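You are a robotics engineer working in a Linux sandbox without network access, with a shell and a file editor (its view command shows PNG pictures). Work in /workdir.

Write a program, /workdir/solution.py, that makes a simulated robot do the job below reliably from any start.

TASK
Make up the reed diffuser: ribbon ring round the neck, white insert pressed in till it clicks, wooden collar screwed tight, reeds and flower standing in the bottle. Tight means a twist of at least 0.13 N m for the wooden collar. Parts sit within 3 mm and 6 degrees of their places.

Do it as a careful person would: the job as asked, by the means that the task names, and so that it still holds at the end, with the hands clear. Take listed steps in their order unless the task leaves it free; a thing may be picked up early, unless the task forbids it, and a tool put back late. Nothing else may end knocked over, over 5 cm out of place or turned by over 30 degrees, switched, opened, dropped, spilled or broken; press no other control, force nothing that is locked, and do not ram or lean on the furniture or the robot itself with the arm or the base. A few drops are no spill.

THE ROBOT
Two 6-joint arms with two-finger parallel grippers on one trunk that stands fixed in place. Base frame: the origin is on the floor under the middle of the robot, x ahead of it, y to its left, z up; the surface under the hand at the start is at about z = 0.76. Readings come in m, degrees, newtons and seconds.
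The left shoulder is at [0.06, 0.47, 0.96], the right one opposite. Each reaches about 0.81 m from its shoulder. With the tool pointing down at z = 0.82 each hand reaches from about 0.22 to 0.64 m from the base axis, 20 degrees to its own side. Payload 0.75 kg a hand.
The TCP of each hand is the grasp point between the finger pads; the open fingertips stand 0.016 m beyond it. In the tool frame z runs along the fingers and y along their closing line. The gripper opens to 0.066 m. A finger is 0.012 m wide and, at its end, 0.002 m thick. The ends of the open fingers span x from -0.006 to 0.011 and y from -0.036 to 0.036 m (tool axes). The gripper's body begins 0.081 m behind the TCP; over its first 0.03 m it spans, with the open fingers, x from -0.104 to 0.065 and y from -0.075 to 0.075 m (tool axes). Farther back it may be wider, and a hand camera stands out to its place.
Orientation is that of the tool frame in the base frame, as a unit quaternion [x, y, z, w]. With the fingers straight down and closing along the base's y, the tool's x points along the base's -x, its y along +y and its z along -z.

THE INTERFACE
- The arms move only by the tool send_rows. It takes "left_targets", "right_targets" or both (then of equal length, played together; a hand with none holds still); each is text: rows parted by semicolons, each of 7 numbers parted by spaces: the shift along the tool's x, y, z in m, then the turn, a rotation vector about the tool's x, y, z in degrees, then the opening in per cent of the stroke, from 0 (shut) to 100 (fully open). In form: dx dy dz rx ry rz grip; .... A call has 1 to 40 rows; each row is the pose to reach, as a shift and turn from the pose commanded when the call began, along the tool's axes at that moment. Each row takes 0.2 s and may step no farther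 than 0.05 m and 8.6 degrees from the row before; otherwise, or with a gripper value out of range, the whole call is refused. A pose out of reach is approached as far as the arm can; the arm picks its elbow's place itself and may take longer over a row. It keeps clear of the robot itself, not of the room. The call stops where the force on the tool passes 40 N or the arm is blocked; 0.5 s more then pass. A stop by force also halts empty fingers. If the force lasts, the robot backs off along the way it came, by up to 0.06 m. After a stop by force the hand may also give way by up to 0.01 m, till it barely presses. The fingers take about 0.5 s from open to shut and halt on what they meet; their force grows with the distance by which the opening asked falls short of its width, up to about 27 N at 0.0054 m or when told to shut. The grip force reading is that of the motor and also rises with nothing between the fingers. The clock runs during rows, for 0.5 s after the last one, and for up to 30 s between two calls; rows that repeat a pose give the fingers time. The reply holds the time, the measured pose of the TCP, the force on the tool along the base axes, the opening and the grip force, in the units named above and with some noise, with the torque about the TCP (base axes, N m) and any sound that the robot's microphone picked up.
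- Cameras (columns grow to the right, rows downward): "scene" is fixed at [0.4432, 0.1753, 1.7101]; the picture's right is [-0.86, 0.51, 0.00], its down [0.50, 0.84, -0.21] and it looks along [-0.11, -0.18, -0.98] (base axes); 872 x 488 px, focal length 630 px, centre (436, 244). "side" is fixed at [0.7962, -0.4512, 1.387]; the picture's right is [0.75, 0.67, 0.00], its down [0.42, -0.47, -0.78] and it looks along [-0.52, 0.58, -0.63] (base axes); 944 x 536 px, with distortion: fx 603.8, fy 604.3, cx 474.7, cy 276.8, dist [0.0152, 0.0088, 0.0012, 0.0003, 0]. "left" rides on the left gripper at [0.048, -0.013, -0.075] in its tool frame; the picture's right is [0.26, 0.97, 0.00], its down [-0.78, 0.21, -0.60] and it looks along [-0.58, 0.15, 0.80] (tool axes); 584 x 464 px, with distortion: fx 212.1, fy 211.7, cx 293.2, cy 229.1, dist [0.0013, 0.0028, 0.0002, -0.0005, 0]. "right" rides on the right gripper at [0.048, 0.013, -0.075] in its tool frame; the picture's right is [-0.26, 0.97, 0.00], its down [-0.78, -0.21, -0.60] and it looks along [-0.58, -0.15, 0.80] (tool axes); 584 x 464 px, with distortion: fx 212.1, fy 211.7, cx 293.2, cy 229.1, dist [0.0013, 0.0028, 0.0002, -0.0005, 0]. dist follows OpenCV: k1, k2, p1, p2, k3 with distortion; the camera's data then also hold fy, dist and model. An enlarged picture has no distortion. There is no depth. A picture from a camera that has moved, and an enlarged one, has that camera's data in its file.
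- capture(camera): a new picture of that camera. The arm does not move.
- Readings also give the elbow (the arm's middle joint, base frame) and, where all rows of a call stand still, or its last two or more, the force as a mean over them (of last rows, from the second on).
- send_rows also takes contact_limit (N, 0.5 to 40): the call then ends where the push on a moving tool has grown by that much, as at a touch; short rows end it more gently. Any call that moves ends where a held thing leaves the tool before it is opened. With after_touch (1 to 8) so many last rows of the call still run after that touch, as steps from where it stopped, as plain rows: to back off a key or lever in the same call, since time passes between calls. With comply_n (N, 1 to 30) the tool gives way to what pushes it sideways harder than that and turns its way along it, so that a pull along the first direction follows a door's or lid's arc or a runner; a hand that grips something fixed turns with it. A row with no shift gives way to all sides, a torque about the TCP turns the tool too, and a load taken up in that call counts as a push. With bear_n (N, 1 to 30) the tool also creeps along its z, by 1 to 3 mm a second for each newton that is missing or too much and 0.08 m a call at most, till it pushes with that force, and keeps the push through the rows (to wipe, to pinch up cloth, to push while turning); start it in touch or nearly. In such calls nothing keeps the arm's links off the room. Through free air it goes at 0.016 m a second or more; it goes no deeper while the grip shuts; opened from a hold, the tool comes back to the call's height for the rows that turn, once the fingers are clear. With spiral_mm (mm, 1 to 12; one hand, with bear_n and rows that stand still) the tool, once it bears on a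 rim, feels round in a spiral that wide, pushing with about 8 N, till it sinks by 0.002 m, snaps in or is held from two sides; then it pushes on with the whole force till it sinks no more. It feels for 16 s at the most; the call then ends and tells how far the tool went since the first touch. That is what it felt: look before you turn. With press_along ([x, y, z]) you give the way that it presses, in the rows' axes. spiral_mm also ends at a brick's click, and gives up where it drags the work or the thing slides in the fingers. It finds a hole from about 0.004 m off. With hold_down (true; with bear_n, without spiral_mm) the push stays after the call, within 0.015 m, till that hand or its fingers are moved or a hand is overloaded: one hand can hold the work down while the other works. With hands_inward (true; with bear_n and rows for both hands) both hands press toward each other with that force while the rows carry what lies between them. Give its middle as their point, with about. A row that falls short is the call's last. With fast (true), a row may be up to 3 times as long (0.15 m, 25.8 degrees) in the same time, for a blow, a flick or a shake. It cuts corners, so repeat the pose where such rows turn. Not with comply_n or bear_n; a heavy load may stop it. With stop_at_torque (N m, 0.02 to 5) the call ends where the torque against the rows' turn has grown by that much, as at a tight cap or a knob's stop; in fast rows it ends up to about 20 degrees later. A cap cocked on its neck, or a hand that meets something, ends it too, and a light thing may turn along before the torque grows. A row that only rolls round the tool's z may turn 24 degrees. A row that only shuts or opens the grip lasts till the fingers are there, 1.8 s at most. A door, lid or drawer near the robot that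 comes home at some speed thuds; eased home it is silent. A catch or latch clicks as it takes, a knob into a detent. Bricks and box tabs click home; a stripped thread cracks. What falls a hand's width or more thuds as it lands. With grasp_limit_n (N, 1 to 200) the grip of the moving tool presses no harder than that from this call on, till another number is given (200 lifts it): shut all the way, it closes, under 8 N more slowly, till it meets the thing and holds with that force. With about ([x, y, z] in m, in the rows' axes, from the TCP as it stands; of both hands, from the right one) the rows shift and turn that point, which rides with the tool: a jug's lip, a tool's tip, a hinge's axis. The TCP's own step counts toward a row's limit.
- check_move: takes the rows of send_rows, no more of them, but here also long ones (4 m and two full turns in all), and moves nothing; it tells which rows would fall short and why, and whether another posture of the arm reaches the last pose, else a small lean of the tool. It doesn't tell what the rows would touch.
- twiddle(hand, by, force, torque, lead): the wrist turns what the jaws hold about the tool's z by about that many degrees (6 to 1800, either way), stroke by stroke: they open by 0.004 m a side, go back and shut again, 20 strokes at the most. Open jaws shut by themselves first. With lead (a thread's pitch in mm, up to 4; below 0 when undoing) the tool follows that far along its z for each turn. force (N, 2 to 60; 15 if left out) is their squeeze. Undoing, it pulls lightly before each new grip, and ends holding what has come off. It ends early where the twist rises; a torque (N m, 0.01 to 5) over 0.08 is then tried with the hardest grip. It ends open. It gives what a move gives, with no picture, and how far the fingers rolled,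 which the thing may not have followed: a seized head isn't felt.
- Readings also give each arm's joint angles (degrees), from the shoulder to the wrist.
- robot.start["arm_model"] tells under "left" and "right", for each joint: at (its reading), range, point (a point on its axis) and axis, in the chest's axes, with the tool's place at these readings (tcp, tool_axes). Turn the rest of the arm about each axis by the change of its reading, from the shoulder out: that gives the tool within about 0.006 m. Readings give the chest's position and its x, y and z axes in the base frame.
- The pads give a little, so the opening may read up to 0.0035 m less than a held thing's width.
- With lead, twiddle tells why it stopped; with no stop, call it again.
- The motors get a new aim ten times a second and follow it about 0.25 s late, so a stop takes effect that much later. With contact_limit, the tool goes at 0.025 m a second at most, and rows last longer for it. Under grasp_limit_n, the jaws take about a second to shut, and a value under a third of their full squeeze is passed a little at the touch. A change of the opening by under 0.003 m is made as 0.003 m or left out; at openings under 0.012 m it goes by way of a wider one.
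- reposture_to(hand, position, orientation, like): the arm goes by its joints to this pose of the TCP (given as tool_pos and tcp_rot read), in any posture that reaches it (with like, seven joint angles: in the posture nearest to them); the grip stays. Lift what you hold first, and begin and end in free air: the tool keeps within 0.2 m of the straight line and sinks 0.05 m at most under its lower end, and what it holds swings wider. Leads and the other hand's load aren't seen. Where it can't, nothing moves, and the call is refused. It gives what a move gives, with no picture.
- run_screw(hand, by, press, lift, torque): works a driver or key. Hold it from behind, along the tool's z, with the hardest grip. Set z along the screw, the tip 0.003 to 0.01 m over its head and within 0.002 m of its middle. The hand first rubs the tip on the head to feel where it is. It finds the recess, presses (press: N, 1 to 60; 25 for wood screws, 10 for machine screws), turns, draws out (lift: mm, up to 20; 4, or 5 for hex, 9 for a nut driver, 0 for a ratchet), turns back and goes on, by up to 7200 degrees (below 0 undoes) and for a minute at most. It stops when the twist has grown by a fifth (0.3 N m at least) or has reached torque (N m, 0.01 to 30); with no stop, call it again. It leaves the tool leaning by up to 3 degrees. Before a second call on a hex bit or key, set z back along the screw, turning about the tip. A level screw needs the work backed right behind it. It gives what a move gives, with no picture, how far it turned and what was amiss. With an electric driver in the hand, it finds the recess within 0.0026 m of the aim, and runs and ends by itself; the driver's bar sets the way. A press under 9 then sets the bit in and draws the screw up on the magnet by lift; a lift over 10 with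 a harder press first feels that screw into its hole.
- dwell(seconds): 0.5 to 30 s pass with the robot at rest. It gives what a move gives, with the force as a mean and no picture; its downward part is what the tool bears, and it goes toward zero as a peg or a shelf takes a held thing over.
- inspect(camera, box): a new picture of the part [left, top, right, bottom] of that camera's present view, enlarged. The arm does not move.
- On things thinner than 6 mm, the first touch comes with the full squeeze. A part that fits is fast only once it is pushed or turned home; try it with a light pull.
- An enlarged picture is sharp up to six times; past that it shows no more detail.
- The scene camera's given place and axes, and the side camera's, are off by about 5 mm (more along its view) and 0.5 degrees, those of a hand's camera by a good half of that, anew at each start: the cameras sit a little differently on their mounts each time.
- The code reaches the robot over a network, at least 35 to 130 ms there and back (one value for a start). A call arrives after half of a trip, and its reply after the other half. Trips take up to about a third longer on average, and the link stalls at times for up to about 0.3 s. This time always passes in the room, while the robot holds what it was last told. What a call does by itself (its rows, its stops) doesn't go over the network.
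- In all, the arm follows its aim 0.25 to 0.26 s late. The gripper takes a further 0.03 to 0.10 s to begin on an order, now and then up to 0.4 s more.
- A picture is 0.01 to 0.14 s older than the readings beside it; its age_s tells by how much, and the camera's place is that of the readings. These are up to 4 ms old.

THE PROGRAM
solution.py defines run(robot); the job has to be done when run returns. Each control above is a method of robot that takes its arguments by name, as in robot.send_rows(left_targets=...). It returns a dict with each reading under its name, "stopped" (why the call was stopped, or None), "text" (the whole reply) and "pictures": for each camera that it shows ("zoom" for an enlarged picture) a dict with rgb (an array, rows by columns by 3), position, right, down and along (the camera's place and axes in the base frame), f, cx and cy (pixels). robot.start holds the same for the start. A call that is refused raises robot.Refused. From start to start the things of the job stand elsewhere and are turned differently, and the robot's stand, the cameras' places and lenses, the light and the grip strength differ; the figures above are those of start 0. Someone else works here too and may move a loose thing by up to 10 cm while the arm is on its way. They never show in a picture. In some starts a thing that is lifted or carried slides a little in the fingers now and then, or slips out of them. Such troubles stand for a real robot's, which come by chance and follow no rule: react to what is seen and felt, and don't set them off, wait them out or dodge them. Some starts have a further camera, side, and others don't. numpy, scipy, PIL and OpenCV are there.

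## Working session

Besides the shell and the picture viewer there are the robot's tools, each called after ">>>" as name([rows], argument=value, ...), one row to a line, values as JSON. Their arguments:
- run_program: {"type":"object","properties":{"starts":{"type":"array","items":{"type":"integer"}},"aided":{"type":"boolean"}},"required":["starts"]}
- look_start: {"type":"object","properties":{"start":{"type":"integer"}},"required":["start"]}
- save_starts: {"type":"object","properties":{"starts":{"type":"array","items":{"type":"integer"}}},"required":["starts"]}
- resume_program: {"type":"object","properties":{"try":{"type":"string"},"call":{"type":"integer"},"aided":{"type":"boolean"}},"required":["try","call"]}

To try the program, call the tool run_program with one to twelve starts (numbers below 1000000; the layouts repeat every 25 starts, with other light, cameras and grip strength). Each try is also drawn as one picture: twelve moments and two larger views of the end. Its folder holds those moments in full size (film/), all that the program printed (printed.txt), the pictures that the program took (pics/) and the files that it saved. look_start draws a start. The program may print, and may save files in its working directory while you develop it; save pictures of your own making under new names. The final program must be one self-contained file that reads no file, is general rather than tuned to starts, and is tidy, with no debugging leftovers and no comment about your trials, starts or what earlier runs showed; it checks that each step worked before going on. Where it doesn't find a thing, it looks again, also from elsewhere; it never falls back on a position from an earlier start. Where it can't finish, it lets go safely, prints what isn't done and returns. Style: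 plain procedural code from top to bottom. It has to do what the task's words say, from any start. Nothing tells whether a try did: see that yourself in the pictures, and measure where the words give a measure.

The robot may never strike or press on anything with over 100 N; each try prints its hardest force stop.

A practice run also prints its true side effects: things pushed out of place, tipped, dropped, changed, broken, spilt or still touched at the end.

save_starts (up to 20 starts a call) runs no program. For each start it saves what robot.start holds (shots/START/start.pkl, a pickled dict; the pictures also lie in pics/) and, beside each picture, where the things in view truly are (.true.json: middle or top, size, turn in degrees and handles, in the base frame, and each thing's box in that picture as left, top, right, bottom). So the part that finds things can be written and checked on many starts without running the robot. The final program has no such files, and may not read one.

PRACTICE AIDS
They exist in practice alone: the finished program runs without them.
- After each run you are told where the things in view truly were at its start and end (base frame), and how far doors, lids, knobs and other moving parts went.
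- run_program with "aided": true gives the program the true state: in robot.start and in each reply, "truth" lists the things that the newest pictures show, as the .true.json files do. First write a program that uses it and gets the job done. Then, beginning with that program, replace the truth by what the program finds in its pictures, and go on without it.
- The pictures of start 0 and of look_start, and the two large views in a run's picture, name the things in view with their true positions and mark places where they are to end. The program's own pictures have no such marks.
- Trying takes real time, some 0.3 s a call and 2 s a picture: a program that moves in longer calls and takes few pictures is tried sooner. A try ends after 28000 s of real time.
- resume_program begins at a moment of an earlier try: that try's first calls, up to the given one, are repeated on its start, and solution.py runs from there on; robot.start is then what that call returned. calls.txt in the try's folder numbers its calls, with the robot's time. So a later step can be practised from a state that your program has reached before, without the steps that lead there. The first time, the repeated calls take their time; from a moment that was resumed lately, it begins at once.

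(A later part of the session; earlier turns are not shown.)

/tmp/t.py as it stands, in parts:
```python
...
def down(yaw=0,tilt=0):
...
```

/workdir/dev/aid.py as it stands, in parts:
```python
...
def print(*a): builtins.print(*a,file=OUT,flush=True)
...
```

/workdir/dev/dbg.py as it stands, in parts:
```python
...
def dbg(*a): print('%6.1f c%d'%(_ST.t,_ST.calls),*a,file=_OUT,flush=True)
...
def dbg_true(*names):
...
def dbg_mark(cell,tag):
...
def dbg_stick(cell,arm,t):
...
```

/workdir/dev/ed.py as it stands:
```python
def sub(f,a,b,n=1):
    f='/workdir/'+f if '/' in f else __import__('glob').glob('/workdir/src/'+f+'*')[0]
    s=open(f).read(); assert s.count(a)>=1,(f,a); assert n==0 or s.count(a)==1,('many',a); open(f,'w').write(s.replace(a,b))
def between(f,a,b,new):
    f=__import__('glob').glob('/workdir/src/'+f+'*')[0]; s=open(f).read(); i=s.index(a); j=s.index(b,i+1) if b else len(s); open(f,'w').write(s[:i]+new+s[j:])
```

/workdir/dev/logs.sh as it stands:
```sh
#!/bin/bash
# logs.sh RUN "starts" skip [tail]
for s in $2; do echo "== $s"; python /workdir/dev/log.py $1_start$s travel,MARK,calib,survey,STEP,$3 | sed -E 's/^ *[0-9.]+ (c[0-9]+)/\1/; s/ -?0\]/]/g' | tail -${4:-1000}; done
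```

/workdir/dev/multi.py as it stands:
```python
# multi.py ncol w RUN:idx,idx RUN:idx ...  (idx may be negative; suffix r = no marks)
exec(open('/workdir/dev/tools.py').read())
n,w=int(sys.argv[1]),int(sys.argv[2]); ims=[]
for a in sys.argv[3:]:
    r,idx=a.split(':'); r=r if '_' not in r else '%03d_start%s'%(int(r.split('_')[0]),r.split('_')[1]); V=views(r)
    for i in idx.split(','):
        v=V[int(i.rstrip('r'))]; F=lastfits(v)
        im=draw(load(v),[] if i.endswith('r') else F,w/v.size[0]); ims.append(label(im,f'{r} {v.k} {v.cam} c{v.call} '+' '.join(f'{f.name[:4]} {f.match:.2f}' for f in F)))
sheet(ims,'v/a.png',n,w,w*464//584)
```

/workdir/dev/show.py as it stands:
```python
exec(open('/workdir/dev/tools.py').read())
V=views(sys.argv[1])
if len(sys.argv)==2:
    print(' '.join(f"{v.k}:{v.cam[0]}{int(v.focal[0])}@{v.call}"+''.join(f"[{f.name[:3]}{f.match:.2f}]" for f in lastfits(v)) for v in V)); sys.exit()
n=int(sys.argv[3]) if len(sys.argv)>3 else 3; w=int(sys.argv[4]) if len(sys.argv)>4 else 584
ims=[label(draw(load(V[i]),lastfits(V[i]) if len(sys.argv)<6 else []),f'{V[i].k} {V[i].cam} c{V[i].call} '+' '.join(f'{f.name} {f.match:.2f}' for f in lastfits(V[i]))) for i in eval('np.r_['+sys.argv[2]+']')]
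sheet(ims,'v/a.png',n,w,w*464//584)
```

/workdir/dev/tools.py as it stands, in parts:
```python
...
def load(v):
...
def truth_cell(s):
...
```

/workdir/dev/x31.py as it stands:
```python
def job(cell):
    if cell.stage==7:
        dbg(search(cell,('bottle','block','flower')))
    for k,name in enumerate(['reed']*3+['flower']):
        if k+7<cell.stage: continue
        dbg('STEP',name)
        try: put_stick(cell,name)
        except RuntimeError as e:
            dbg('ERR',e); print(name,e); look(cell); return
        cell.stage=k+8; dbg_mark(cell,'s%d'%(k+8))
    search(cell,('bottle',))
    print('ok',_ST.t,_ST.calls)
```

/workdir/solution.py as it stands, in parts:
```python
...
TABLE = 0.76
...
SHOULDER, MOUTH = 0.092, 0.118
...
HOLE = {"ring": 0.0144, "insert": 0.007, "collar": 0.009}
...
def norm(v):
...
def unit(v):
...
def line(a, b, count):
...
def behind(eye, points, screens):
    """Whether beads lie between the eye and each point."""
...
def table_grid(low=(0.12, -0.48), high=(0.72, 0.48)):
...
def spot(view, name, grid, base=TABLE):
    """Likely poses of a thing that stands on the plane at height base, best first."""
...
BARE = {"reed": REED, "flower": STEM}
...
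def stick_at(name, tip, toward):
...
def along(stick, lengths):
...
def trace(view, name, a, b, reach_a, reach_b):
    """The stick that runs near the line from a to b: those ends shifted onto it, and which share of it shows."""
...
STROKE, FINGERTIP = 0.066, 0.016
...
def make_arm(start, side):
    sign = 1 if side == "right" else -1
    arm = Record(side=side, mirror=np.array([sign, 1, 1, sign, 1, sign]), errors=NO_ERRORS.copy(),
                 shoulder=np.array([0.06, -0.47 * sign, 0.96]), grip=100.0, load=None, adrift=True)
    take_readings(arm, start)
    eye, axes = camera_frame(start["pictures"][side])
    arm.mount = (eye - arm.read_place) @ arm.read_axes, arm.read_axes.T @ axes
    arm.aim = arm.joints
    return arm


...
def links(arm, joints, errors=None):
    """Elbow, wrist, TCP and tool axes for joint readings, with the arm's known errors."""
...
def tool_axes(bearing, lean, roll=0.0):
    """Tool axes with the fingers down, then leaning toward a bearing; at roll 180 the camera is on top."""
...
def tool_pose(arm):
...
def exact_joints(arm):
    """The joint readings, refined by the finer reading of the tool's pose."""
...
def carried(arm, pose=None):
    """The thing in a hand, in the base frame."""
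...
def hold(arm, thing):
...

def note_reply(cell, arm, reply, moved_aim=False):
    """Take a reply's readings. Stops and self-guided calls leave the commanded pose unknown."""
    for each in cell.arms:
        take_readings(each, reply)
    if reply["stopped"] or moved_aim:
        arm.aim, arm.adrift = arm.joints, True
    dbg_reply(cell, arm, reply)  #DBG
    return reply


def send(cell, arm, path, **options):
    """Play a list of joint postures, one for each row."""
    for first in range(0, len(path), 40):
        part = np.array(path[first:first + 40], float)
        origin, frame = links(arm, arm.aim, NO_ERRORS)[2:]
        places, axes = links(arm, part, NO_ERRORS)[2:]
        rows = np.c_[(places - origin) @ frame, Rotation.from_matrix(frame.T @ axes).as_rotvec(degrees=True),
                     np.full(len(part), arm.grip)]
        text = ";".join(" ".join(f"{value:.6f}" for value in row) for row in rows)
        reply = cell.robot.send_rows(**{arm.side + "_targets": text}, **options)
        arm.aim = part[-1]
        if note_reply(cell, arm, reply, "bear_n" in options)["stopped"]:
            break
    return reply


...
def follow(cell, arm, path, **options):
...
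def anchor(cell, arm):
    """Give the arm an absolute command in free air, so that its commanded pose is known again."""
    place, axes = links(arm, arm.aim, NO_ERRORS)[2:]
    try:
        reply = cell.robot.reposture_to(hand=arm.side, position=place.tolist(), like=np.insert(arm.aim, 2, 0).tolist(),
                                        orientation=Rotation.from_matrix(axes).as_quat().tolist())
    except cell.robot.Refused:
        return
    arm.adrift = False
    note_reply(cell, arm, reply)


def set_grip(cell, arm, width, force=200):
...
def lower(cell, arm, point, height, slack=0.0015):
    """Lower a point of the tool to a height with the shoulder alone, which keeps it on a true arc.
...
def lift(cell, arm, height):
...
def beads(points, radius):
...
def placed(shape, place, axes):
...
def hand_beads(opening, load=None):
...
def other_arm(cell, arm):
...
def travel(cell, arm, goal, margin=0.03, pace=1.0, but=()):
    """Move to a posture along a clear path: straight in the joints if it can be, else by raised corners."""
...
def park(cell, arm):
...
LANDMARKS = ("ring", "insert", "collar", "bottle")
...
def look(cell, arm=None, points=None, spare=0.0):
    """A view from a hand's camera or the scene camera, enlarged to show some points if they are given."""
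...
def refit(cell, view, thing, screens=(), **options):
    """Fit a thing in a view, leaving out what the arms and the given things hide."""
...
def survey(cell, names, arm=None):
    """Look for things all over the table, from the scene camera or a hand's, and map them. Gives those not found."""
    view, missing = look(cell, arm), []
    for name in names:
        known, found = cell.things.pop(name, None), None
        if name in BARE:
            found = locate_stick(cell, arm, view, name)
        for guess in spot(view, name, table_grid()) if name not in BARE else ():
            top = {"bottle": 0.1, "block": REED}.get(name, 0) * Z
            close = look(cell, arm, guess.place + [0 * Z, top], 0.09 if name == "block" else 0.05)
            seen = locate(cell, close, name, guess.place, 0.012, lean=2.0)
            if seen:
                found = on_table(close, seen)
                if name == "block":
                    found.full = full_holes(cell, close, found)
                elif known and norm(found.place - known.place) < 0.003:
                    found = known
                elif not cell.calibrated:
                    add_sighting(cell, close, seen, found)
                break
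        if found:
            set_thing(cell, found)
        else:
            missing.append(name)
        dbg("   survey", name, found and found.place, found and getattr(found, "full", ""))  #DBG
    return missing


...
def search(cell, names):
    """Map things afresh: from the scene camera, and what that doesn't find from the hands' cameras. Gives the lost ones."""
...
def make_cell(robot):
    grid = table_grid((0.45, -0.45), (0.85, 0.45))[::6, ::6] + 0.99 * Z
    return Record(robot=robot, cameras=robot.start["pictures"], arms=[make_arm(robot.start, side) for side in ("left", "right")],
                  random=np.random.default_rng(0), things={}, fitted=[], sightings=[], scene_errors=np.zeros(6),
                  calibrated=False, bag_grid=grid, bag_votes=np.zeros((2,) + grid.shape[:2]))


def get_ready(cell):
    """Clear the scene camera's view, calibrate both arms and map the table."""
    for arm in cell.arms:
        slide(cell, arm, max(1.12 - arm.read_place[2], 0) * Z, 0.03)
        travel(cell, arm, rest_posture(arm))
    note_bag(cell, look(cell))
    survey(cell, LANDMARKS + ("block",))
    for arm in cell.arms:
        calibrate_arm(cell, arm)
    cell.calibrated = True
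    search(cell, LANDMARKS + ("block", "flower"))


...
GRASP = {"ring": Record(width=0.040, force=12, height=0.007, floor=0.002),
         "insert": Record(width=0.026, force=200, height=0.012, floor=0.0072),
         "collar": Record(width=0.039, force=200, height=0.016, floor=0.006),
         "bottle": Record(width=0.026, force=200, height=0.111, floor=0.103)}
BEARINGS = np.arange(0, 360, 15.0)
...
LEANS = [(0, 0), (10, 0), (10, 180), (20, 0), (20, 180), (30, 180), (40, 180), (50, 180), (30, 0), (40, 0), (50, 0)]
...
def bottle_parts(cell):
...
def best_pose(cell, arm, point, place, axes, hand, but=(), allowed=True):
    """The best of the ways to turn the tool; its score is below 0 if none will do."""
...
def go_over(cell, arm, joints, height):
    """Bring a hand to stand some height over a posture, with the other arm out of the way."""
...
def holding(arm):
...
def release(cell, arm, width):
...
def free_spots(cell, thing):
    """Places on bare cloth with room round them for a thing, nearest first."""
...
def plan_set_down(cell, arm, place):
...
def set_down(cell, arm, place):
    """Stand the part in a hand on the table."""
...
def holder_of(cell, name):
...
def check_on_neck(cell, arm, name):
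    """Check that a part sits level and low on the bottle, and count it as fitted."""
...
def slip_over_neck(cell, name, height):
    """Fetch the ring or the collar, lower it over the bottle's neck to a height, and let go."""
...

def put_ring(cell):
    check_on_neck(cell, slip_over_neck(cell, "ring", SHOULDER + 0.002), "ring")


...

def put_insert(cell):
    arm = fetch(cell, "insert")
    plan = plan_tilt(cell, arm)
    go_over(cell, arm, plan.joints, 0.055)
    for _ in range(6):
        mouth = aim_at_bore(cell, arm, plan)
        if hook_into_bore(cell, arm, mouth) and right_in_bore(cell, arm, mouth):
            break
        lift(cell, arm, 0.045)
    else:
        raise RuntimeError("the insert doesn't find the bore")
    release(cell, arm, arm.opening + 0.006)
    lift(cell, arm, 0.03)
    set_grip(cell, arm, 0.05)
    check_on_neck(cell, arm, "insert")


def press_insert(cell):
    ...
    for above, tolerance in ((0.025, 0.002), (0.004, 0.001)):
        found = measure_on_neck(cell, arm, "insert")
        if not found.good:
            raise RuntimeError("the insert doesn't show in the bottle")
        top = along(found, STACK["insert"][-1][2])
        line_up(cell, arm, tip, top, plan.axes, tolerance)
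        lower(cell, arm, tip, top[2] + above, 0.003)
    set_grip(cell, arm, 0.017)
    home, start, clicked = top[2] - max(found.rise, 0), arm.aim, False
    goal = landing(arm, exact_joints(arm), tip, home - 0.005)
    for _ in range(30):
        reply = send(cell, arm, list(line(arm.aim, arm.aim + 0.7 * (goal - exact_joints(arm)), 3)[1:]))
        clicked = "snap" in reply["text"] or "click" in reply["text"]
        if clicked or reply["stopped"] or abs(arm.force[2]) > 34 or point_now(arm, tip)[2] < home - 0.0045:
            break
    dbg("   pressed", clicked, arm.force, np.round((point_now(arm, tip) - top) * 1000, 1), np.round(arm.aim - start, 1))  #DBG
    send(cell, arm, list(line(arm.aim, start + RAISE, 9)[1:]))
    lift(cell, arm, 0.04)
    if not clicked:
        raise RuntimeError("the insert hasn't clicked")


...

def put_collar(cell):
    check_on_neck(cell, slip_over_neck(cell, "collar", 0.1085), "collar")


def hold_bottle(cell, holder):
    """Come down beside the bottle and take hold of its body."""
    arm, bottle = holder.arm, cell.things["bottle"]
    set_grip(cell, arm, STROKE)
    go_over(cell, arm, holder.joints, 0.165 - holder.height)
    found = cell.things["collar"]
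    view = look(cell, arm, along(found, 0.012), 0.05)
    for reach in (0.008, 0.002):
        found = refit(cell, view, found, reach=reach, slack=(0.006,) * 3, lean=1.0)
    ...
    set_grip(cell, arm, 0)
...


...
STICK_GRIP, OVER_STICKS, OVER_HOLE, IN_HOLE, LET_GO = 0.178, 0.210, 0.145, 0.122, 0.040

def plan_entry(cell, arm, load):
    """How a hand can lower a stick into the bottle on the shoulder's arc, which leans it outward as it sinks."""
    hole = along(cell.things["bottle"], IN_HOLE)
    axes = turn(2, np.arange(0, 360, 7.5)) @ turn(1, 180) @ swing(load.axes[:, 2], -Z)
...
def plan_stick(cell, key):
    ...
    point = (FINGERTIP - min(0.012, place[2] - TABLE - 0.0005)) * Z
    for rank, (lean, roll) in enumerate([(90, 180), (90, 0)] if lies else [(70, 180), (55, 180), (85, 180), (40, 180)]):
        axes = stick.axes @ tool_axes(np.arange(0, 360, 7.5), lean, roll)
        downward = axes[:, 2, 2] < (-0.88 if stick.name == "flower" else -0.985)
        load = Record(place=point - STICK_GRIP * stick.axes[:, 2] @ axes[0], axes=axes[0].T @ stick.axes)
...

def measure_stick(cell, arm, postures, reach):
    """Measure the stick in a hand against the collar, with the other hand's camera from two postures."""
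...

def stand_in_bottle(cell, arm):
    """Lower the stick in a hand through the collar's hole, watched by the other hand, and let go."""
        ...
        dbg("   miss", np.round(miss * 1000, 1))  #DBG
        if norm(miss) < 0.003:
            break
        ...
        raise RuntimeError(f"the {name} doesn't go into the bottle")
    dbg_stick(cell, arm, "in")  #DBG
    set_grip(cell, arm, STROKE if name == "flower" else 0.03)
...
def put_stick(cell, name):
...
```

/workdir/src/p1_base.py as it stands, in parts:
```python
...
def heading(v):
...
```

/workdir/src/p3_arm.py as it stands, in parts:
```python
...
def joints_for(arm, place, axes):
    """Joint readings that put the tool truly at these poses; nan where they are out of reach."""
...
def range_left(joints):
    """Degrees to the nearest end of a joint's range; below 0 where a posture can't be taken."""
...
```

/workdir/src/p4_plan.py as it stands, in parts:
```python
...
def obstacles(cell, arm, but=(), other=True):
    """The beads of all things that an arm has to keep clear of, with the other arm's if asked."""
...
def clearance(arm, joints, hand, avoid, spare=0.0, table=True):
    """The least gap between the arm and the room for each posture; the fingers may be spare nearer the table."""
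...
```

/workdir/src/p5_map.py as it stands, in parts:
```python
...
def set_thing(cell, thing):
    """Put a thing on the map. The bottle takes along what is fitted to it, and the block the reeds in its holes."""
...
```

```bash
cd /workdir
dev/logs.sh 056 "1" creep 100 | cut -c1-200
```

```text
== 1
c379 []
c379 take 1 left [ 70. 57. 45. -71. 74. -80.] 70 1.85
c382 block 0.98 117
c382 seen 1 [-1.5 0. -0. ]
c383 line_up [2.1 -2.4] [-1 1.7]
c390 opening 0.0017
c391 TRUE block [ 0.47 -0.019 0.76 ] yaw -94.0 tilt 0
c391 entry reed left [ 77. 42. 51. -69. 78. -93.] 1.85
c393 vantages 177 [1.31 1.73] 0.81 [[-0.07, -0.26, 0.18], [0.11, -0.13, 0.12]]
c395 watch 0.9 [ 5.7 -7.4 8.6] 0.45
c397 watch 0.92 [ 2.5 2.8 -6.3] 0.79
c397 stick [-1.5 3.9 -0.3] [-3.9 1. -0.1]
c397 line_up [0.7 -3.5] [-0.3 -0.7]
c402 watch 0.93 [ 1.3 -1.9 -1.8] 0.89
c404 watch 0.81 [-0.8 2. -6.4] 0.75
c404 stick [0. 0.1 0. ] [0.3 1.1 0. ]
c404 miss [-2.1 0.8 0. ]
c408 in bottle [0.365, -0.049, 0.819] 0 [([-2.0, -3.0, 77.0], 12)]
c411 free bottle [0.365, -0.049, 0.819] 0 [([-1.0, -2.0, 46.0], 12)]
c412 take 2 right [32. 57. 45. 71. 71. 82.] 70 1.85
c416 block 1.0 150
c416 seen 2 [ 0.1 -0.5 0. ]
c417 line_up [1.9 -0.8] [-1.8 -1] [0.9 0.3]
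c425 opening 0.0017
c426 TRUE block [ 0.47 -0.019 0.76 ] yaw -94.0 tilt 0
c426 entry reed right [33. 35. 63. 67. 93. 82.] 1.86
c428 vantages 463 [2.09 2.07] 0.97 [[-0.17, -0.05, 0.1], [-0.08, 0.13, 0.15]]
c430 watch 0.86 [0.2 0.7 0.5] 0.67
c432 watch 0.84 [-10.4 -4.4 13.5] 0.94
c432 stick [1.1 0.6 0.2] [ 0.4 -1.3 -0. ]
c432 line_up [-1.6 1.9] [-0.4 -2] [0.9 0.5]
c438 watch 0.68 [ 1.1 0. -0.4] 0.95
c440 watch 0.86 [ 1. -0.1 -0.8] 0.92
c440 stick [ 0.1 -1.5 -0. ] [ 0.8 -0.2 -0. ]
c440 miss [ 0.5 -3.1 0. ]
c441 line_up [0.9 3.8] [-0.1 -1]
c446 watch 0.88 [ 0.6 -0.1 -0.6] 0.94
c448 watch 0.67 [ 0.4 -0.2 -0.3] 0.96
c448 stick [-1.4 0.2 0. ] [-0.5 0.5 0. ]
c448 miss [-0.6 0.3 0. ]
c452 in bottle [0.365, -0.049, 0.819] 0 [([1.0, -2.0, 46.0], 12), ([2.0, 3.0, 73.0], 13)]
c455 free bottle [0.365, -0.049, 0.819] 0 [([2.0, -2.0, 46.0], 12), ([-1.0, 4.0, 47.0], 10)]
c456 take 3 right [34. 60. 40. 69. 84. 80.] 70 1.86
c459 block 0.99 123
c459 seen 3 [ 0. -0.3 0. ]
c460 line_up [1.5 2.1] [-0.2 -0.5]
c467 opening 0.0014
c468 TRUE block [ 0.47 -0.019 0.76 ] yaw -94.0 tilt 0
c468 entry reed right [33. 36. 62. 69. 94. 82.] 1.86
c470 vantages 460 [2.09 2.08] 0.82 [[-0.1, 0.08, 0.17], [-0.18, -0.05, 0.11]]
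c472 watch 0.73 [-1. -0.4 2.9] 0.86
c474 watch 0.81 [ 1.9 -1. -1.9] 0.93
c474 stick [-0.2 -2.6 -0.2] [ 2.2 -1.6 0.2]
c474 line_up [-1.2 5.6] [-1 -4.2] [-0.1 1.1] [0.8 -0]
c481 watch 0.72 [0.3 0. 0.6] 0.84
c483 watch 0.7 [-3.7 -2.7 5.2] 0.82
c483 stick [-1.3 -0.4 0. ] [-2.3 0.9 0. ]
c483 miss [-2.1 -2.4 0. ]
c484 line_up [2.5 2.4] [0.5 -0.6]
c490 watch 0.66 [ 0.8 -0.7 -0.6] 0.88
c492 watch 0.76 [-0.6 1.6 3.9] 0.94
c492 stick [-4.4 0.8 0. ] [ 0.8 -1.2 0. ]
c492 miss [-3.2 1.3 0. ]
c493 line_up [4.2 -0.9] [-2.6 -3.6] [0.4 1.1] [1 1.7] [0.4 0.6]
c501 watch 0.7 [-0.1 0.3 1. ] 0.94
c503 watch 0.66 [ 1.7 -0.7 -1.2] 0.95
c503 stick [ 3.3 -1.7 -0. ] [ 0.1 0.2 -0. ]
c503 miss [ 2.8 -3.3 0. ]
c504 line_up [-1.6 4.4] [-3 -1.8] [1.8 -0.1] [0.8 0.4]
c511 watch 0.6 [ 1. -1. -0.7] 0.77
c513 watch 0.74 [-0.9 1.6 4.3] 0.88
c513 stick [-2.2 1.2 0. ] [ 0.2 -0.1 -0. ]
c513 miss [-3. -0.3 0. ]
c514 line_up [3.5 0.2] [0.7 0.2]
c520 watch 0.7 [0. 0.2 1.1] 0.95
c522 watch 0.7 [-4. -2.5 5.4] 0.77
c522 stick [ 1.7 -1.8 -0. ] [-0.6 1.3 0. ]
c522 miss [ 2.1 -1.2 0. ]
c526 in bottle [0.365, -0.049, 0.819] 0 [([2.0, 2.0, 70.0], 12), ([4.0, 0.0, 47.0], 10), ([1.0, 3.0, 46.0], 11)]
c529 free bottle [0.365, -0.049, 0.819] 0 [([-2.0, 0.0, 47.0], 9), ([2.0, -2.0, 47.0], 11), ([0.0, 4.0, 47.0], 11)]
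c530 take flower left [30. 67. 34. 23. 69. 10.] 23 1.08
c534 seen flower [-0.1 -0.7 0. ]
c535 line_up [0.7 -2.1] [0.5 0.2]
c540 opening 0.0034
c541 TRUE block [ 0.47 -0.019 0.76 ] yaw -94.0 tilt 0
c541 entry flower left [ 79. 49. 50. -89. 86. 99.] 1.82
c543 vantages 167 [1.89 1.33] 0.76 [[0.12, -0.15, 0.15], [-0.05, -0.27, 0.12]]
c545 watch 0.76 [ 2.7 6.7 -7.9] 0.65
c547 watch 0.69 [ 2.4 -0.5 0. ] 0.72
c547 stick [-0.8 -1.2 0.1] [ 1.5 -0.9 0.1]
c547 line_up [3.3 -0.5] [-1 0.2] [-0.7 0.9] [0 -1]
c554 watch 0.71 [ 1.3 0.3 -3.1] 0.65
c556 watch 0.91 [ 2.5 3.9 -5.8] 0.75
c556 stick [0.7 0.6 0. ] [-0. 0.7 0. ]
c556 miss [-0.5 0.9 0. ]
c561 in bottle [0.366, -0.049, 0.819] 0 [([-1.0, -1.0, 47.0], 10), ([4.0, -1.0, 47.0], 9), ([1.0, 3.0, 47.0], 11), ([-1.0, -8.0, 92.0], 12)]
c564 free bottle [0.365, -0.049, 0.819] 0 [([-1.0, -1.0, 47.0], 10), ([4.0, -1.0, 47.0], 9), ([1.0, 3.0, 47.0], 11), ([-5.0, -4.0, 85.0], 10)]
```

View /workdir/runs/056_start1/film.png

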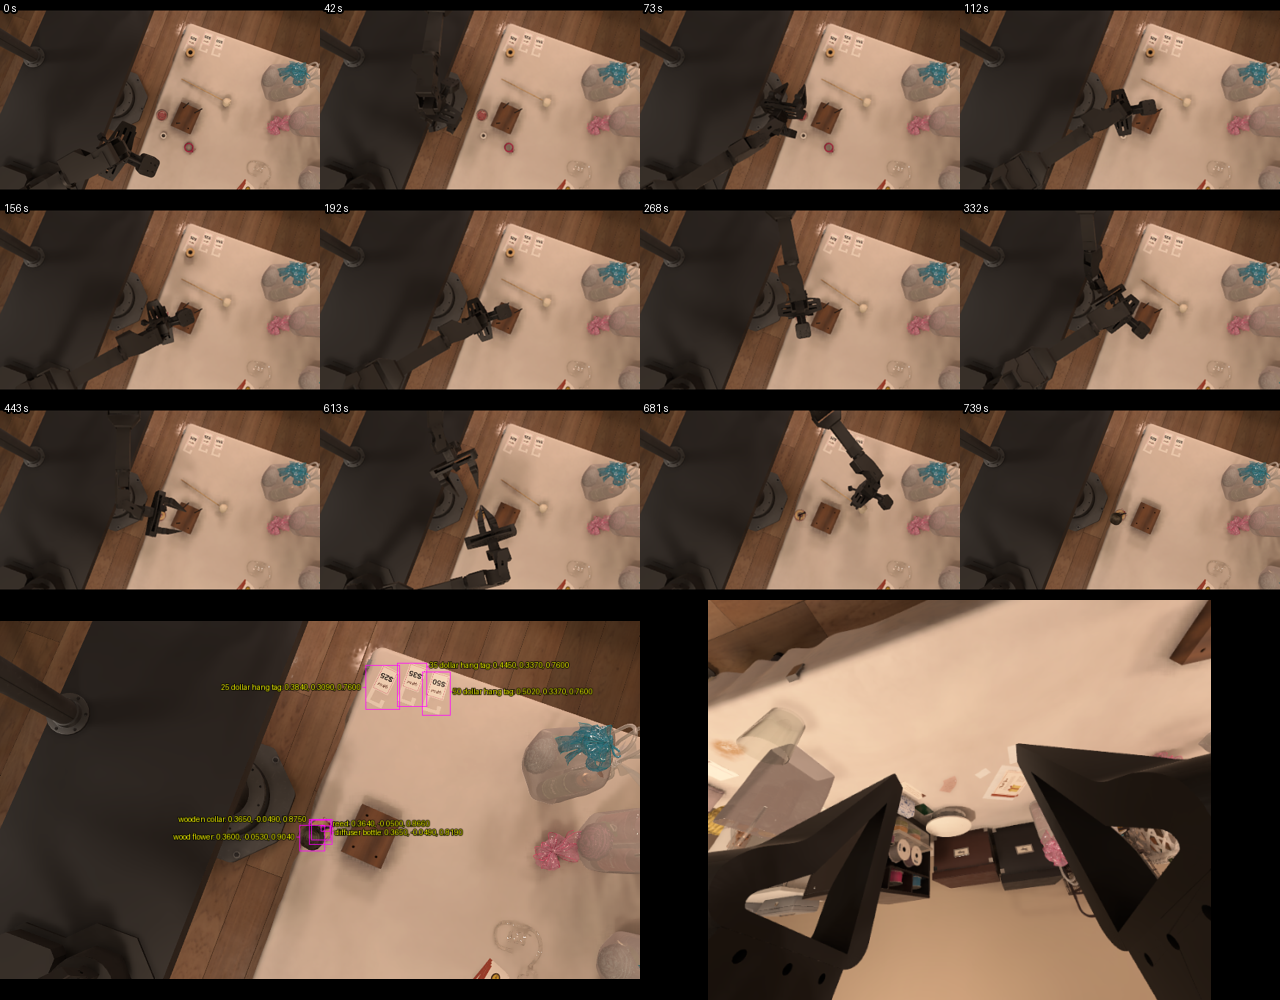

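```bash
cd /workdir && python dev/show.py 056_start1 | tr ' ' '\n' | tail -42 | tr '\n' ' ' | cut -c1-1500; python dev/multi.py 3 520 56_1:-4r,-5r,-6,-7,-15,-16
```

```text
4:l934@378[bot0.65] 5:l675@382[blo0.97] 6:r271@395[col0.90][sti0.45] 7:r457@397[col0.92][sti0.79] 8:r735@402[col0.93][sti0.90] 9:r420@404[col0.81][sti0.75] 10:r212@408 11:r212@411 12:r659@416[blo1.00] 13:l255@430[col0.86][sti0.67] 14:l235@432[col0.84][sti0.94] 15:l401@438[col0.68][sti0.96] 16:l534@440[col0.86][sti0.92] 17:l540@446[col0.88][sti0.94] 18:l399@448[col0.67][sti0.96] 19:l212@452 20:l212@455 21:r655@459[blo0.99] 22:l251@472[col0.73][sti0.87] 23:l212@474[col0.81][sti0.93] 24:l409@481[col0.72][sti0.85] 25:l522@483[col0.70][sti0.82] 26:l519@490[col0.66][sti0.88] 27:l415@492[col0.76][sti0.94] 28:l408@501[col0.70][sti0.95] 29:l522@503[col0.66][sti0.95] 30:l519@511[col0.60][sti0.77] 31:l409@513[col0.74][sti0.89] 32:l411@520[col0.70][sti0.95] 33:l527@522[col0.70][sti0.77] 34:l212@526 35:l212@529 36:l212@534[sti0.80] 37:r349@545[col0.76][sti0.65] 38:r288@547[col0.69][sti0.72] 39:r477@554[col0.71][sti0.65] 40:r534@556[col0.91][sti0.75] 41:r212@561 42:r212@564 43:s670@567 44:l212@569 45:l1223@570[bot0.67] 
```

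View /workdir/v/a.png

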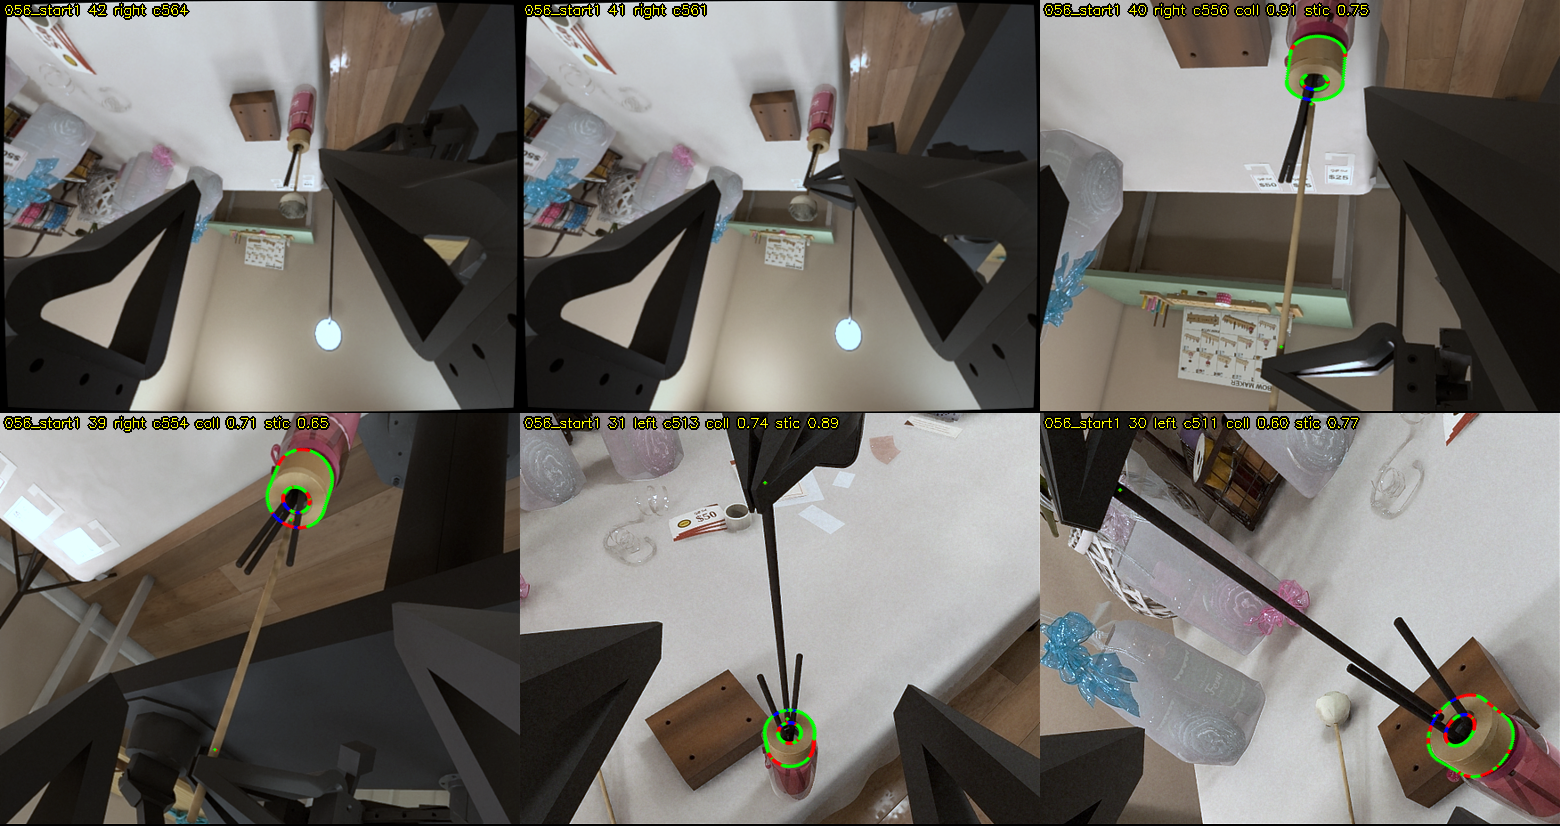

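```bash
cd /workdir && grep -h "TEXT" runs/05[3-6]*/out.txt | sed -E 's/.*TEXT (left|right) //' | sed -E 's/[-0-9.]+/N/g' | sort | uniq -c | sort -rn | head -8 | cut -c1-250
cat > /tmp/e2.py <<'EOF'
exec(open('/workdir/dev/ed.py').read())
between('p9a','def measure_stick(','def stand_in_bottle','''def watch_stick(cell, arm, lengths, reach):
    """Find a stretch of the stick in a hand with the other hand's camera, gauged by the collar.

    Gives the normal and the offset of the plane through the camera in which the stick lies.
    """
    ends, collar = along(carried(arm), lengths), cell.things["collar"]
    view, found = look(cell, other_arm(cell, arm), np.vstack([ends, collar.place]), 0.02 + reach), collar
    for width in (0.012, 0.005, 0.002):
        found = refit(cell, view, found, reach=width, slack=(0.004, 0.004, 0.002), lean=1.0)
    if found.match < 0.4:
        raise RuntimeError("the bottle isn't where it was")
    shift, sight = along(collar, 0.015) - along(found, 0.015), unit(along(found, 0.015) - view.eye)
    view.eye = view.eye + shift - sight * (shift @ sight)
    seen = trace(view, arm.load.name, *ends, reach, min(reach, 0.015))
    dbg("   watch", round(found.match, 2), np.round(shift * 1000, 1), round(seen.match, 2))  #DBG
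    if seen.match < 0.35 or not holding(arm):
        raise RuntimeError(f"the {arm.load.name} has slipped in the fingers")
    normal = unit(np.cross(seen.a - view.eye, seen.b - view.eye))
    return np.r_[normal, normal @ view.eye]


def measure_stick(cell, arm, postures, reach):
    """Measure how a hand holds its stick, from two postures of the other hand."""
    stick, lengths, planes = carried(arm), [0, STICK_GRIP - 0.012], []
    postures.reverse()
    for joints in postures:
        if norm(other_arm(cell, arm).aim - joints) > 1:
            travel(cell, other_arm(cell, arm), joints, margin=0.04)
        planes.append(watch_stick(cell, arm, lengths, reach))
    planes, way = np.array(planes), stick.axes[:, 2]
    tip, top = [np.linalg.solve(np.vstack([planes[:, :3], way]), np.r_[planes[:, 3], end @ way]) for end in along(stick, lengths)]
    dbg("   stick", np.round((np.array([tip, top]) - along(stick, lengths)) * 1000, 1).tolist())  #DBG
    hold(arm, stick_at(stick.name, tip, top))


def right_in_hole(cell, arm, hole, lean):
    """Turn a stick about the hole with the wrist alone, till it leans by so many degrees and its tip is off the wall."""
    before = carried(arm)
    up = np.radians(lean) * unit(before.axes[:2, 2])

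    def misfit(change):
        stick = carried(arm, links(arm, joints + np.r_[0, 0, 0, change])[2:])
        off = along(stick, (hole - stick.place)[2] / stick.axes[2, 2]) - hole
        return np.r_[off[:2] / 0.0007, (stick.axes[:2, 2] - up) / 0.03, (stick.place - before.place)[2] / 0.004, change / 10]

    for share in (0.5, 0.8):
        joints = exact_joints(arm)
        follow(cell, arm, list(line(arm.aim, arm.aim + share * np.r_[0, 0, 0, least_squares(misfit, np.zeros(3)).x], 5)[1:]))
        joints = exact_joints(arm)  #DBG
        dbg("   righted", np.round(misfit(np.zeros(3))[:5] * [0.7, 0.7, 1.7, 1.7, 4], 1))  #DBG


''')
between('p9a','''        if norm(miss) < 0.003:''','''    dbg_stick(cell, arm, "in")''','''        if norm(miss) < 0.0032:
            break
        lift(cell, arm, OVER_STICKS - OVER_HOLE)
    if norm(miss) > 0.004 or lower(cell, arm, arm.load.place, TABLE + LET_GO, 0.004) > 0.015:
        raise RuntimeError(f"the {name} doesn't go into the bottle")
    right_in_hole(cell, arm, hole, 7 if name == "reed" else 0)
    watch_stick(cell, arm, [0.095, STICK_GRIP - 0.008], 0.007)
''')
sub('p9a','[(90, 180), (90, 0)] if lies else [(70, 180), (55, 180), (85, 180), (40, 180)]','FROM_ABOVE if lies else FROM_THE_SIDE')
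sub('p9a','''

def plan_entry''','''# The tool's leans and rolls against a stick, from the best to the worst.
FROM_THE_SIDE = [(70, 180), (55, 180), (85, 180), (40, 180)]
FROM_ABOVE = [(90, 180), (90, 0), (80, 180), (80, 0), (105, 180), (105, 0), (120, 180), (120, 0)]


def plan_entry''')
sub('p9a','(-0.88 if stick.name == "flower" else -0.985)','(-0.8 if stick.name == "flower" else -0.97)')
sub('p9a','''        downward = axes[:, 2, 2] < (-0.8 if stick.name == "flower" else -0.97)
''','''        downward = (axes[:, 2, 2] < 0) & (np.abs(axes[:, 2, 1]) < (0.5 if stick.name == "flower" else 0.14))
''')
# survey: ignore what sits on the bottle
sub('p5','''        for guess in spot(view, name, table_grid()) if name not in BARE else ():
''','''        for guess in spot(view, name, table_grid()) if name not in BARE else ():
            if name in HOLE and "bottle" in cell.things and behind(view.eye, guess.place[None], beads(along(cell.things["bottle"], 0.11), 0.02))[0]:
                continue
''')
sub('p3','''    if reply["stopped"] or moved_aim:''','''    cell.clicked |= "snap" in reply["text"] or "click" in reply["text"]
    if reply["stopped"]:''')
sub('p3','def note_reply(cell, arm, reply, moved_aim=False):','def note_reply(cell, arm, reply):')
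sub('p3','Stops and self-guided calls leave the commanded pose unknown.','A stop leaves the commanded pose unknown.')
sub('p3','note_reply(cell, arm, reply, "bear_n" in options)','note_reply(cell, arm, reply)')
sub('p5','calibrated=False, ','calibrated=False, clicked=False, reeds=0, ')
sub('p7','''    home, start, clicked = top[2] - max(found.rise, 0), arm.aim, False''','''    home, start = top[2] - max(found.rise, 0), arm.aim''')
sub('p7','''        clicked = "snap" in reply["text"] or "click" in reply["text"]
        if clicked or''','''        if cell.clicked or''')
sub('p7','"   pressed", clicked','"   pressed", cell.clicked')
sub('p7','if not clicked:','if not cell.clicked:')
sub('p7','def put_insert(cell):\n','def set_into_bore(cell):\n    """Fetch the insert, work it into the bottle\'s bore, and let go. Gives the hand that did it."""\n')
sub('p7','''    check_on_neck(cell, arm, "insert")''','''    return arm''')
between('p6','''

def put_ring(cell):''',None,'')
between('p8','def put_collar(cell):','def hold_bottle','')
EOF
python /tmp/e2.py
cat > src/p9b_job.py <<'EOF'


# ---------------------------------------------------------------- the job

def hover_over_bottle(cell):
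    """Bring a hand to look down on the bottle's neck."""
    mouth = along(cell.things["bottle"], MOUTH)
    axes = np.vstack([tool_axes(BEARINGS, *lean) for lean in LEANS[:4]])
    plan = max((best_pose(cell, arm, 0 * Z, mouth, axes, hand_beads(STROKE), bottle_parts(cell)) for arm in cell.arms),
               key=lambda plan: plan.score)
    if plan.score < 0:
        raise RuntimeError("no hand gets over the bottle")
    set_grip(cell, plan.arm, STROKE)
    go_over(cell, plan.arm, plan.joints, 0.055)
    return plan.arm


def fit_part(cell, name):
    """Put a round part on the bottle and check it there. One that is neither held nor on the table may be there already."""
    if name not in cell.things and not holder_of(cell, name):
        arm = hover_over_bottle(cell)
    elif name == "insert":
        arm = set_into_bore(cell)
    else:
        arm = slip_over_neck(cell, name, SHOULDER + 0.002 if name == "ring" else 0.1085)
    check_on_neck(cell, arm, name)


def put_sticks(cell, name):
    """Stand all reeds, or the flower, in the bottle, till none is left in the block or on the table."""
    def loose():
        return [key for key, thing in cell.things.items() if thing.name == name and key not in cell.fitted]

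    while True:
        if not holder_of(cell, name) and not loose():
            for arm in cell.arms:
                park(cell, arm)
            standing = cell.things.pop(name, None)
            survey(cell, [name] + ["block"] * (name == "reed"))
            if name in cell.things and standing:
                cell.fitted.remove(name)
            elif standing:
                cell.things[name] = standing
            if not loose():
                break
        put_stick(cell, name)
    if cell.fitted.count("reeds") < cell.reeds if name == "reed" else name not in cell.fitted:
        raise RuntimeError(f"a {name} is missing")


def back_off(cell, arm):
    """Get a hand clear of its work. It keeps a part that it still holds, but puts the bottle down."""
    if arm.load and not holding(arm):
        arm.load = None
    if arm.load and arm.load.name == "bottle":
        lower(cell, arm, arm.load.place, TABLE - 0.002)
        release(cell, arm, STROKE)
    if arm.load is None:
        set_grip(cell, arm, arm.opening + 0.02)
    lowest = placed(hand_beads(arm.opening, arm.load), *tool_pose(arm))[:, 2].min()
    height = TABLE + (OVER_STICKS if "reeds" in cell.fitted else 0.15) - lowest
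    if height > 0:
        lift(cell, arm, height)
    park(cell, arm)


def put_aside(cell, arm):
    """Stand the round part in a hand on a free place of the table."""
    for place in free_spots(cell, carried(arm)):
        if plan_set_down(cell, arm, place).score > 1.5:
            return set_down(cell, arm, place)


def recover(cell, afresh):
    """After trouble, clear the hands and find out where everything is now. To start afresh, a held part is put down."""
    for arm in sorted(cell.arms, key=lambda arm: -arm.read_place[2]):
        back_off(cell, arm)
    names = [name for name in ("bottle", "ring", "insert", "collar", "block", "flower") if name not in cell.fitted]
    missing = search(cell, [name for name in names if not holder_of(cell, name)])
    if "reeds" in cell.fitted or cell.reeds > sum(thing.name == "reed" for thing in cell.things.values()):
        survey(cell, ["reed"])
    for arm in cell.arms:
        if afresh and arm.load and arm.load.name in GRASP:
            put_aside(cell, arm)
    if "bottle" in missing:
        raise RuntimeError("the bottle isn't to be seen")


def persist(cell, step, *arguments):
    """Try a step, and again after each trouble, up to eight times. Gives whether it was done."""
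    for attempt in range(8):
        try:
            if attempt:
                recover(cell, afresh=attempt % 3 == 2)
            step(cell, *arguments)
            return True
        except (RuntimeError, cell.robot.Refused) as trouble:
            print(f"Trouble: {trouble}.")
            dbg("TROUBLE", trouble)  #DBG
            dbg_trouble(cell)  #DBG
    return False


def let_go(cell):
    """Put down what the hands still hold, and take them away."""
    for arm in sorted(cell.arms, key=lambda arm: -arm.read_place[2]):
        try:
            back_off(cell, arm)
            if arm.load and arm.load.name in GRASP:
                put_aside(cell, arm)
            park(cell, arm)
        except (RuntimeError, cell.robot.Refused) as trouble:
            print(f"Trouble: {trouble}.")


STEPS = [("finding the things", get_ready), ("making room round the bottle", place_bottle),
         ("the ring", fit_part, "ring"), ("the insert", fit_part, "insert"), ("pressing the insert in", press_insert),
         ("keeping room round the bottle", place_bottle), ("the collar", fit_part, "collar"), ("tightening the collar", screw_collar),
         ("the reeds", put_sticks, "reed"), ("the flower", put_sticks, "flower")]


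def run(robot):
    cell = make_cell(robot)
    left = list(STEPS)
    while left and persist(cell, *left[0][1:]):
        left.pop(0)
    let_go(cell)
    print("Not done: " + ", ".join(step[0] for step in left) + "." if left else "The diffuser is made up.")
EOF
python - <<'EOF'
exec(open('/workdir/dev/ed.py').read())
sub('p5','''    search(cell, LANDMARKS + ("block", "flower"))''','''    missing = search(cell, ("bottle", "ring", "insert", "collar", "block", "flower"))
    if "bottle" in missing:
        raise RuntimeError("the bottle isn't to be seen")
    cell.reeds = sum(thing.name == "reed" for thing in cell.things.values())''')
EOF
cat >> dev/dbg.py <<'EOF'
def dbg_trouble(cell):
    if _ST.truth:
        look(cell); dbg_true('ring','insert','collar','bottle','flower','reed')
    _ST.troubles=getattr(_ST,'troubles',0)+1; dbg_mark(cell,'t%d'%_ST.troubles)
    if _ST.troubles>=7: raise SystemError('too many troubles')
EOF
cat > dev/x32.py <<'EOF'
def job(cell):
    for k,step in enumerate(STEPS):
        if k<getattr(cell,'stage',0): continue
        dbg('STEP',step[0]); cell.stage=k
        if not persist(cell,*step[1:]):
            print('FAILED',step[0]); break
        cell.stage=k+1; dbg_mark(cell,'s%d'%(k+1))
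    let_go(cell)
    print('end',_ST.t,_ST.calls)
EOF
python dev/t9.py | sed -E 's/blk.* fl / fl /' | awk '$0 ~ /None|[lr] (0|1\.[0-6])/'; ./build.sh x32; python -m pyflakes solution.py 2>/dev/null | head
```

```text
      1 heard: snap
0 [0.44 0.08]  fl [ 0.34 -0.16] | r 1.50 L10 1.3s
5 [0.39 0.06]  fl [0.3  0.08] | l 1.62 L10 2.2s
6 [0.38 0.12]  fl [0.51 0.01] | l 1.18 L25 1.6s
8 [0.28 0.02]  fl [ 0.26 -0.14] | None 1.7s
```

```bash
cd /workdir && cat > /tmp/t.py <<'EOF'
exec(open('/workdir/dev/tools.py').read())
for s in (8,6):
    cell=truth_cell(s); b=cell.things['bottle']; cell.fitted=['ring','insert','collar','reeds']; set_thing(cell,b); cell.things['block'].full=[]; set_thing(cell,cell.things['block'])
    st=cell.things['flower']; place=along(st,.178); print(s,'tip',st.place,'grip',place,'block',cell.things['block'].place,heading(cell.things['block'].axes[:,0]))
    for arm in cell.arms:
        for lean,roll in FROM_ABOVE[:6]:
            axes=st.axes@tool_axes(np.arange(0,360,7.5),lean,roll); d=(axes[:,2,2]<0)&(abs(axes[:,2,1])<0.5)
            j=joints_for(arm,place-axes@(0.004*Z),axes)[d]
            print(arm.side,lean,roll,range_left(j).round(),(clearance(arm,j,hand_beads(.026),obstacles(cell,arm,('flower',),False),0.03)*1000).round().clip(-99))
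EOF
python /tmp/t.py | cut -c1-170
```

```text
8 tip [ 0.3811 -0.2611  0.7617] grip [ 0.2557 -0.1357  0.7772] block [ 0.323 -0.089  0.76 ] -90.0
left 90 180 [-99. -99. -99. -99. -99. -99. -99. -99. -99.] [-99. -99. -99. -99. -99. -99. -99. -99. -99.]
left 90 0 [-99. -99. -99. -99. -99. -99. -99. -99. -99.] [-99. -99. -99. -99. -99. -99. -99. -99. -99.]
left 80 180 [-99. -99. -99. -99. -99. -99.  -0.   4.   6.] [-99. -99. -99. -99. -99. -99.  -8. -12. -16.]
left 80 0 [-99. -99. -99. -99. -99. -99.  -0.   4.   0.] [-99. -99. -99. -99. -99. -99.  -8. -12. -17.]
left 105 180 [-99. -99. -99. -99. -99. -99. -99. -99. -99.] [-99. -99. -99. -99. -99. -99. -99. -99. -99.]
left 105 0 [-99. -99. -99. -99. -99. -99. -99. -99. -99.] [-99. -99. -99. -99. -99. -99. -99. -99. -99.]
right 90 180 [-14. -12.  -1.  10.  21.  31.  35.  30.  25.] [-99. -99.  -1.  -3.  -5.  -6.  -9. -14. -18.]
right 90 0 [-14. -12.  -1.  10.  21.  31.  35.  30.  25.] [-99. -99.  -3.  -5.  -7.  -8.  -9. -14. -18.]
right 80 180 [-3. -2.  6. 15. 24. 34. 34. 29. 24.] [-26. -13.  -1.  -1.  -3.  -4.  -8. -12. -16.]
right 80 0 [-3. -2.  6. 15. 24. 34. 34. 29. 24.] [-26. -13.  -1.  -2.  -4.  -6.  -8. -12. -17.]
right 105 180 [-1. -2.  3. 12. 22. 31. 34. 30. 25.] [-11.  -3.  -5.  -7.  -8. -11. -14. -16. -17.]
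right 105 0 [-1. -2.  3. 12. 22. 31. 34. 30. 25.] [-12.  -6.  -6.  -8. -10. -12. -15. -17. -18.]
6 tip [0.3335 0.0484 0.7617] grip [0.5062 0.0086 0.7772] block [ 0.437 -0.051  0.76 ] -118.00000000000001
left 90 180 [-99. -99. -99.   4.   0. -99. -99. -99.] [-99. -99. -99.  -2.   5. -99. -99. -99.]
left 90 0 [-99. -99. -99.   4.   0. -99. -99. -99.] [-99. -99. -99.   6.   5. -99. -99. -99.]
left 80 180 [-99. -99. -99. -99. -99. -99. -99. -99.] [-99. -99. -99. -99. -99. -99. -99. -99.]
left 80 0 [-99. -99. -99. -99. -99. -99. -99. -99.] [-99. -99. -99. -99. -99. -99. -99. -99.]
left 105 180 [-99. -99. -99.   9.  13.  10.   6.   0.] [-99. -99. -99. -13.  -2.   1.  -1.  -5.]
left 105 0 [-99. -99. -99.  14.  13.  10.   6.   0.] [-99. -99. -99.   1.   0.   1.  -2.  -6.]
right 90 180 [-99.   5.  10. -99. -99. -99. -99. -99.] [-99. -11. -15. -99. -99. -99. -99. -99.]
right 90 0 [-99.   5.  10. -99. -99. -99. -99. -99.] [-99. -11. -15. -99. -99. -99. -99. -99.]
right 80 180 [-99.  -7.   3. -99. -99. -99. -99. -99.] [-99. -10. -13. -99. -99. -99. -99. -99.]
right 80 0 [-99.  -7.   3. -99. -99. -99. -99. -99.] [-99. -10. -14. -99. -99. -99. -99. -99.]
right 105 180 [  5.  11.   8. -99. -99. -99. -99.  -8.] [ -8. -11. -15. -99. -99. -99. -99.  -5.]
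right 105 0 [  5.  11.   8. -99. -99. -99. -99.  -8.] [-10. -12. -15. -99. -99. -99. -99.  -6.]
```

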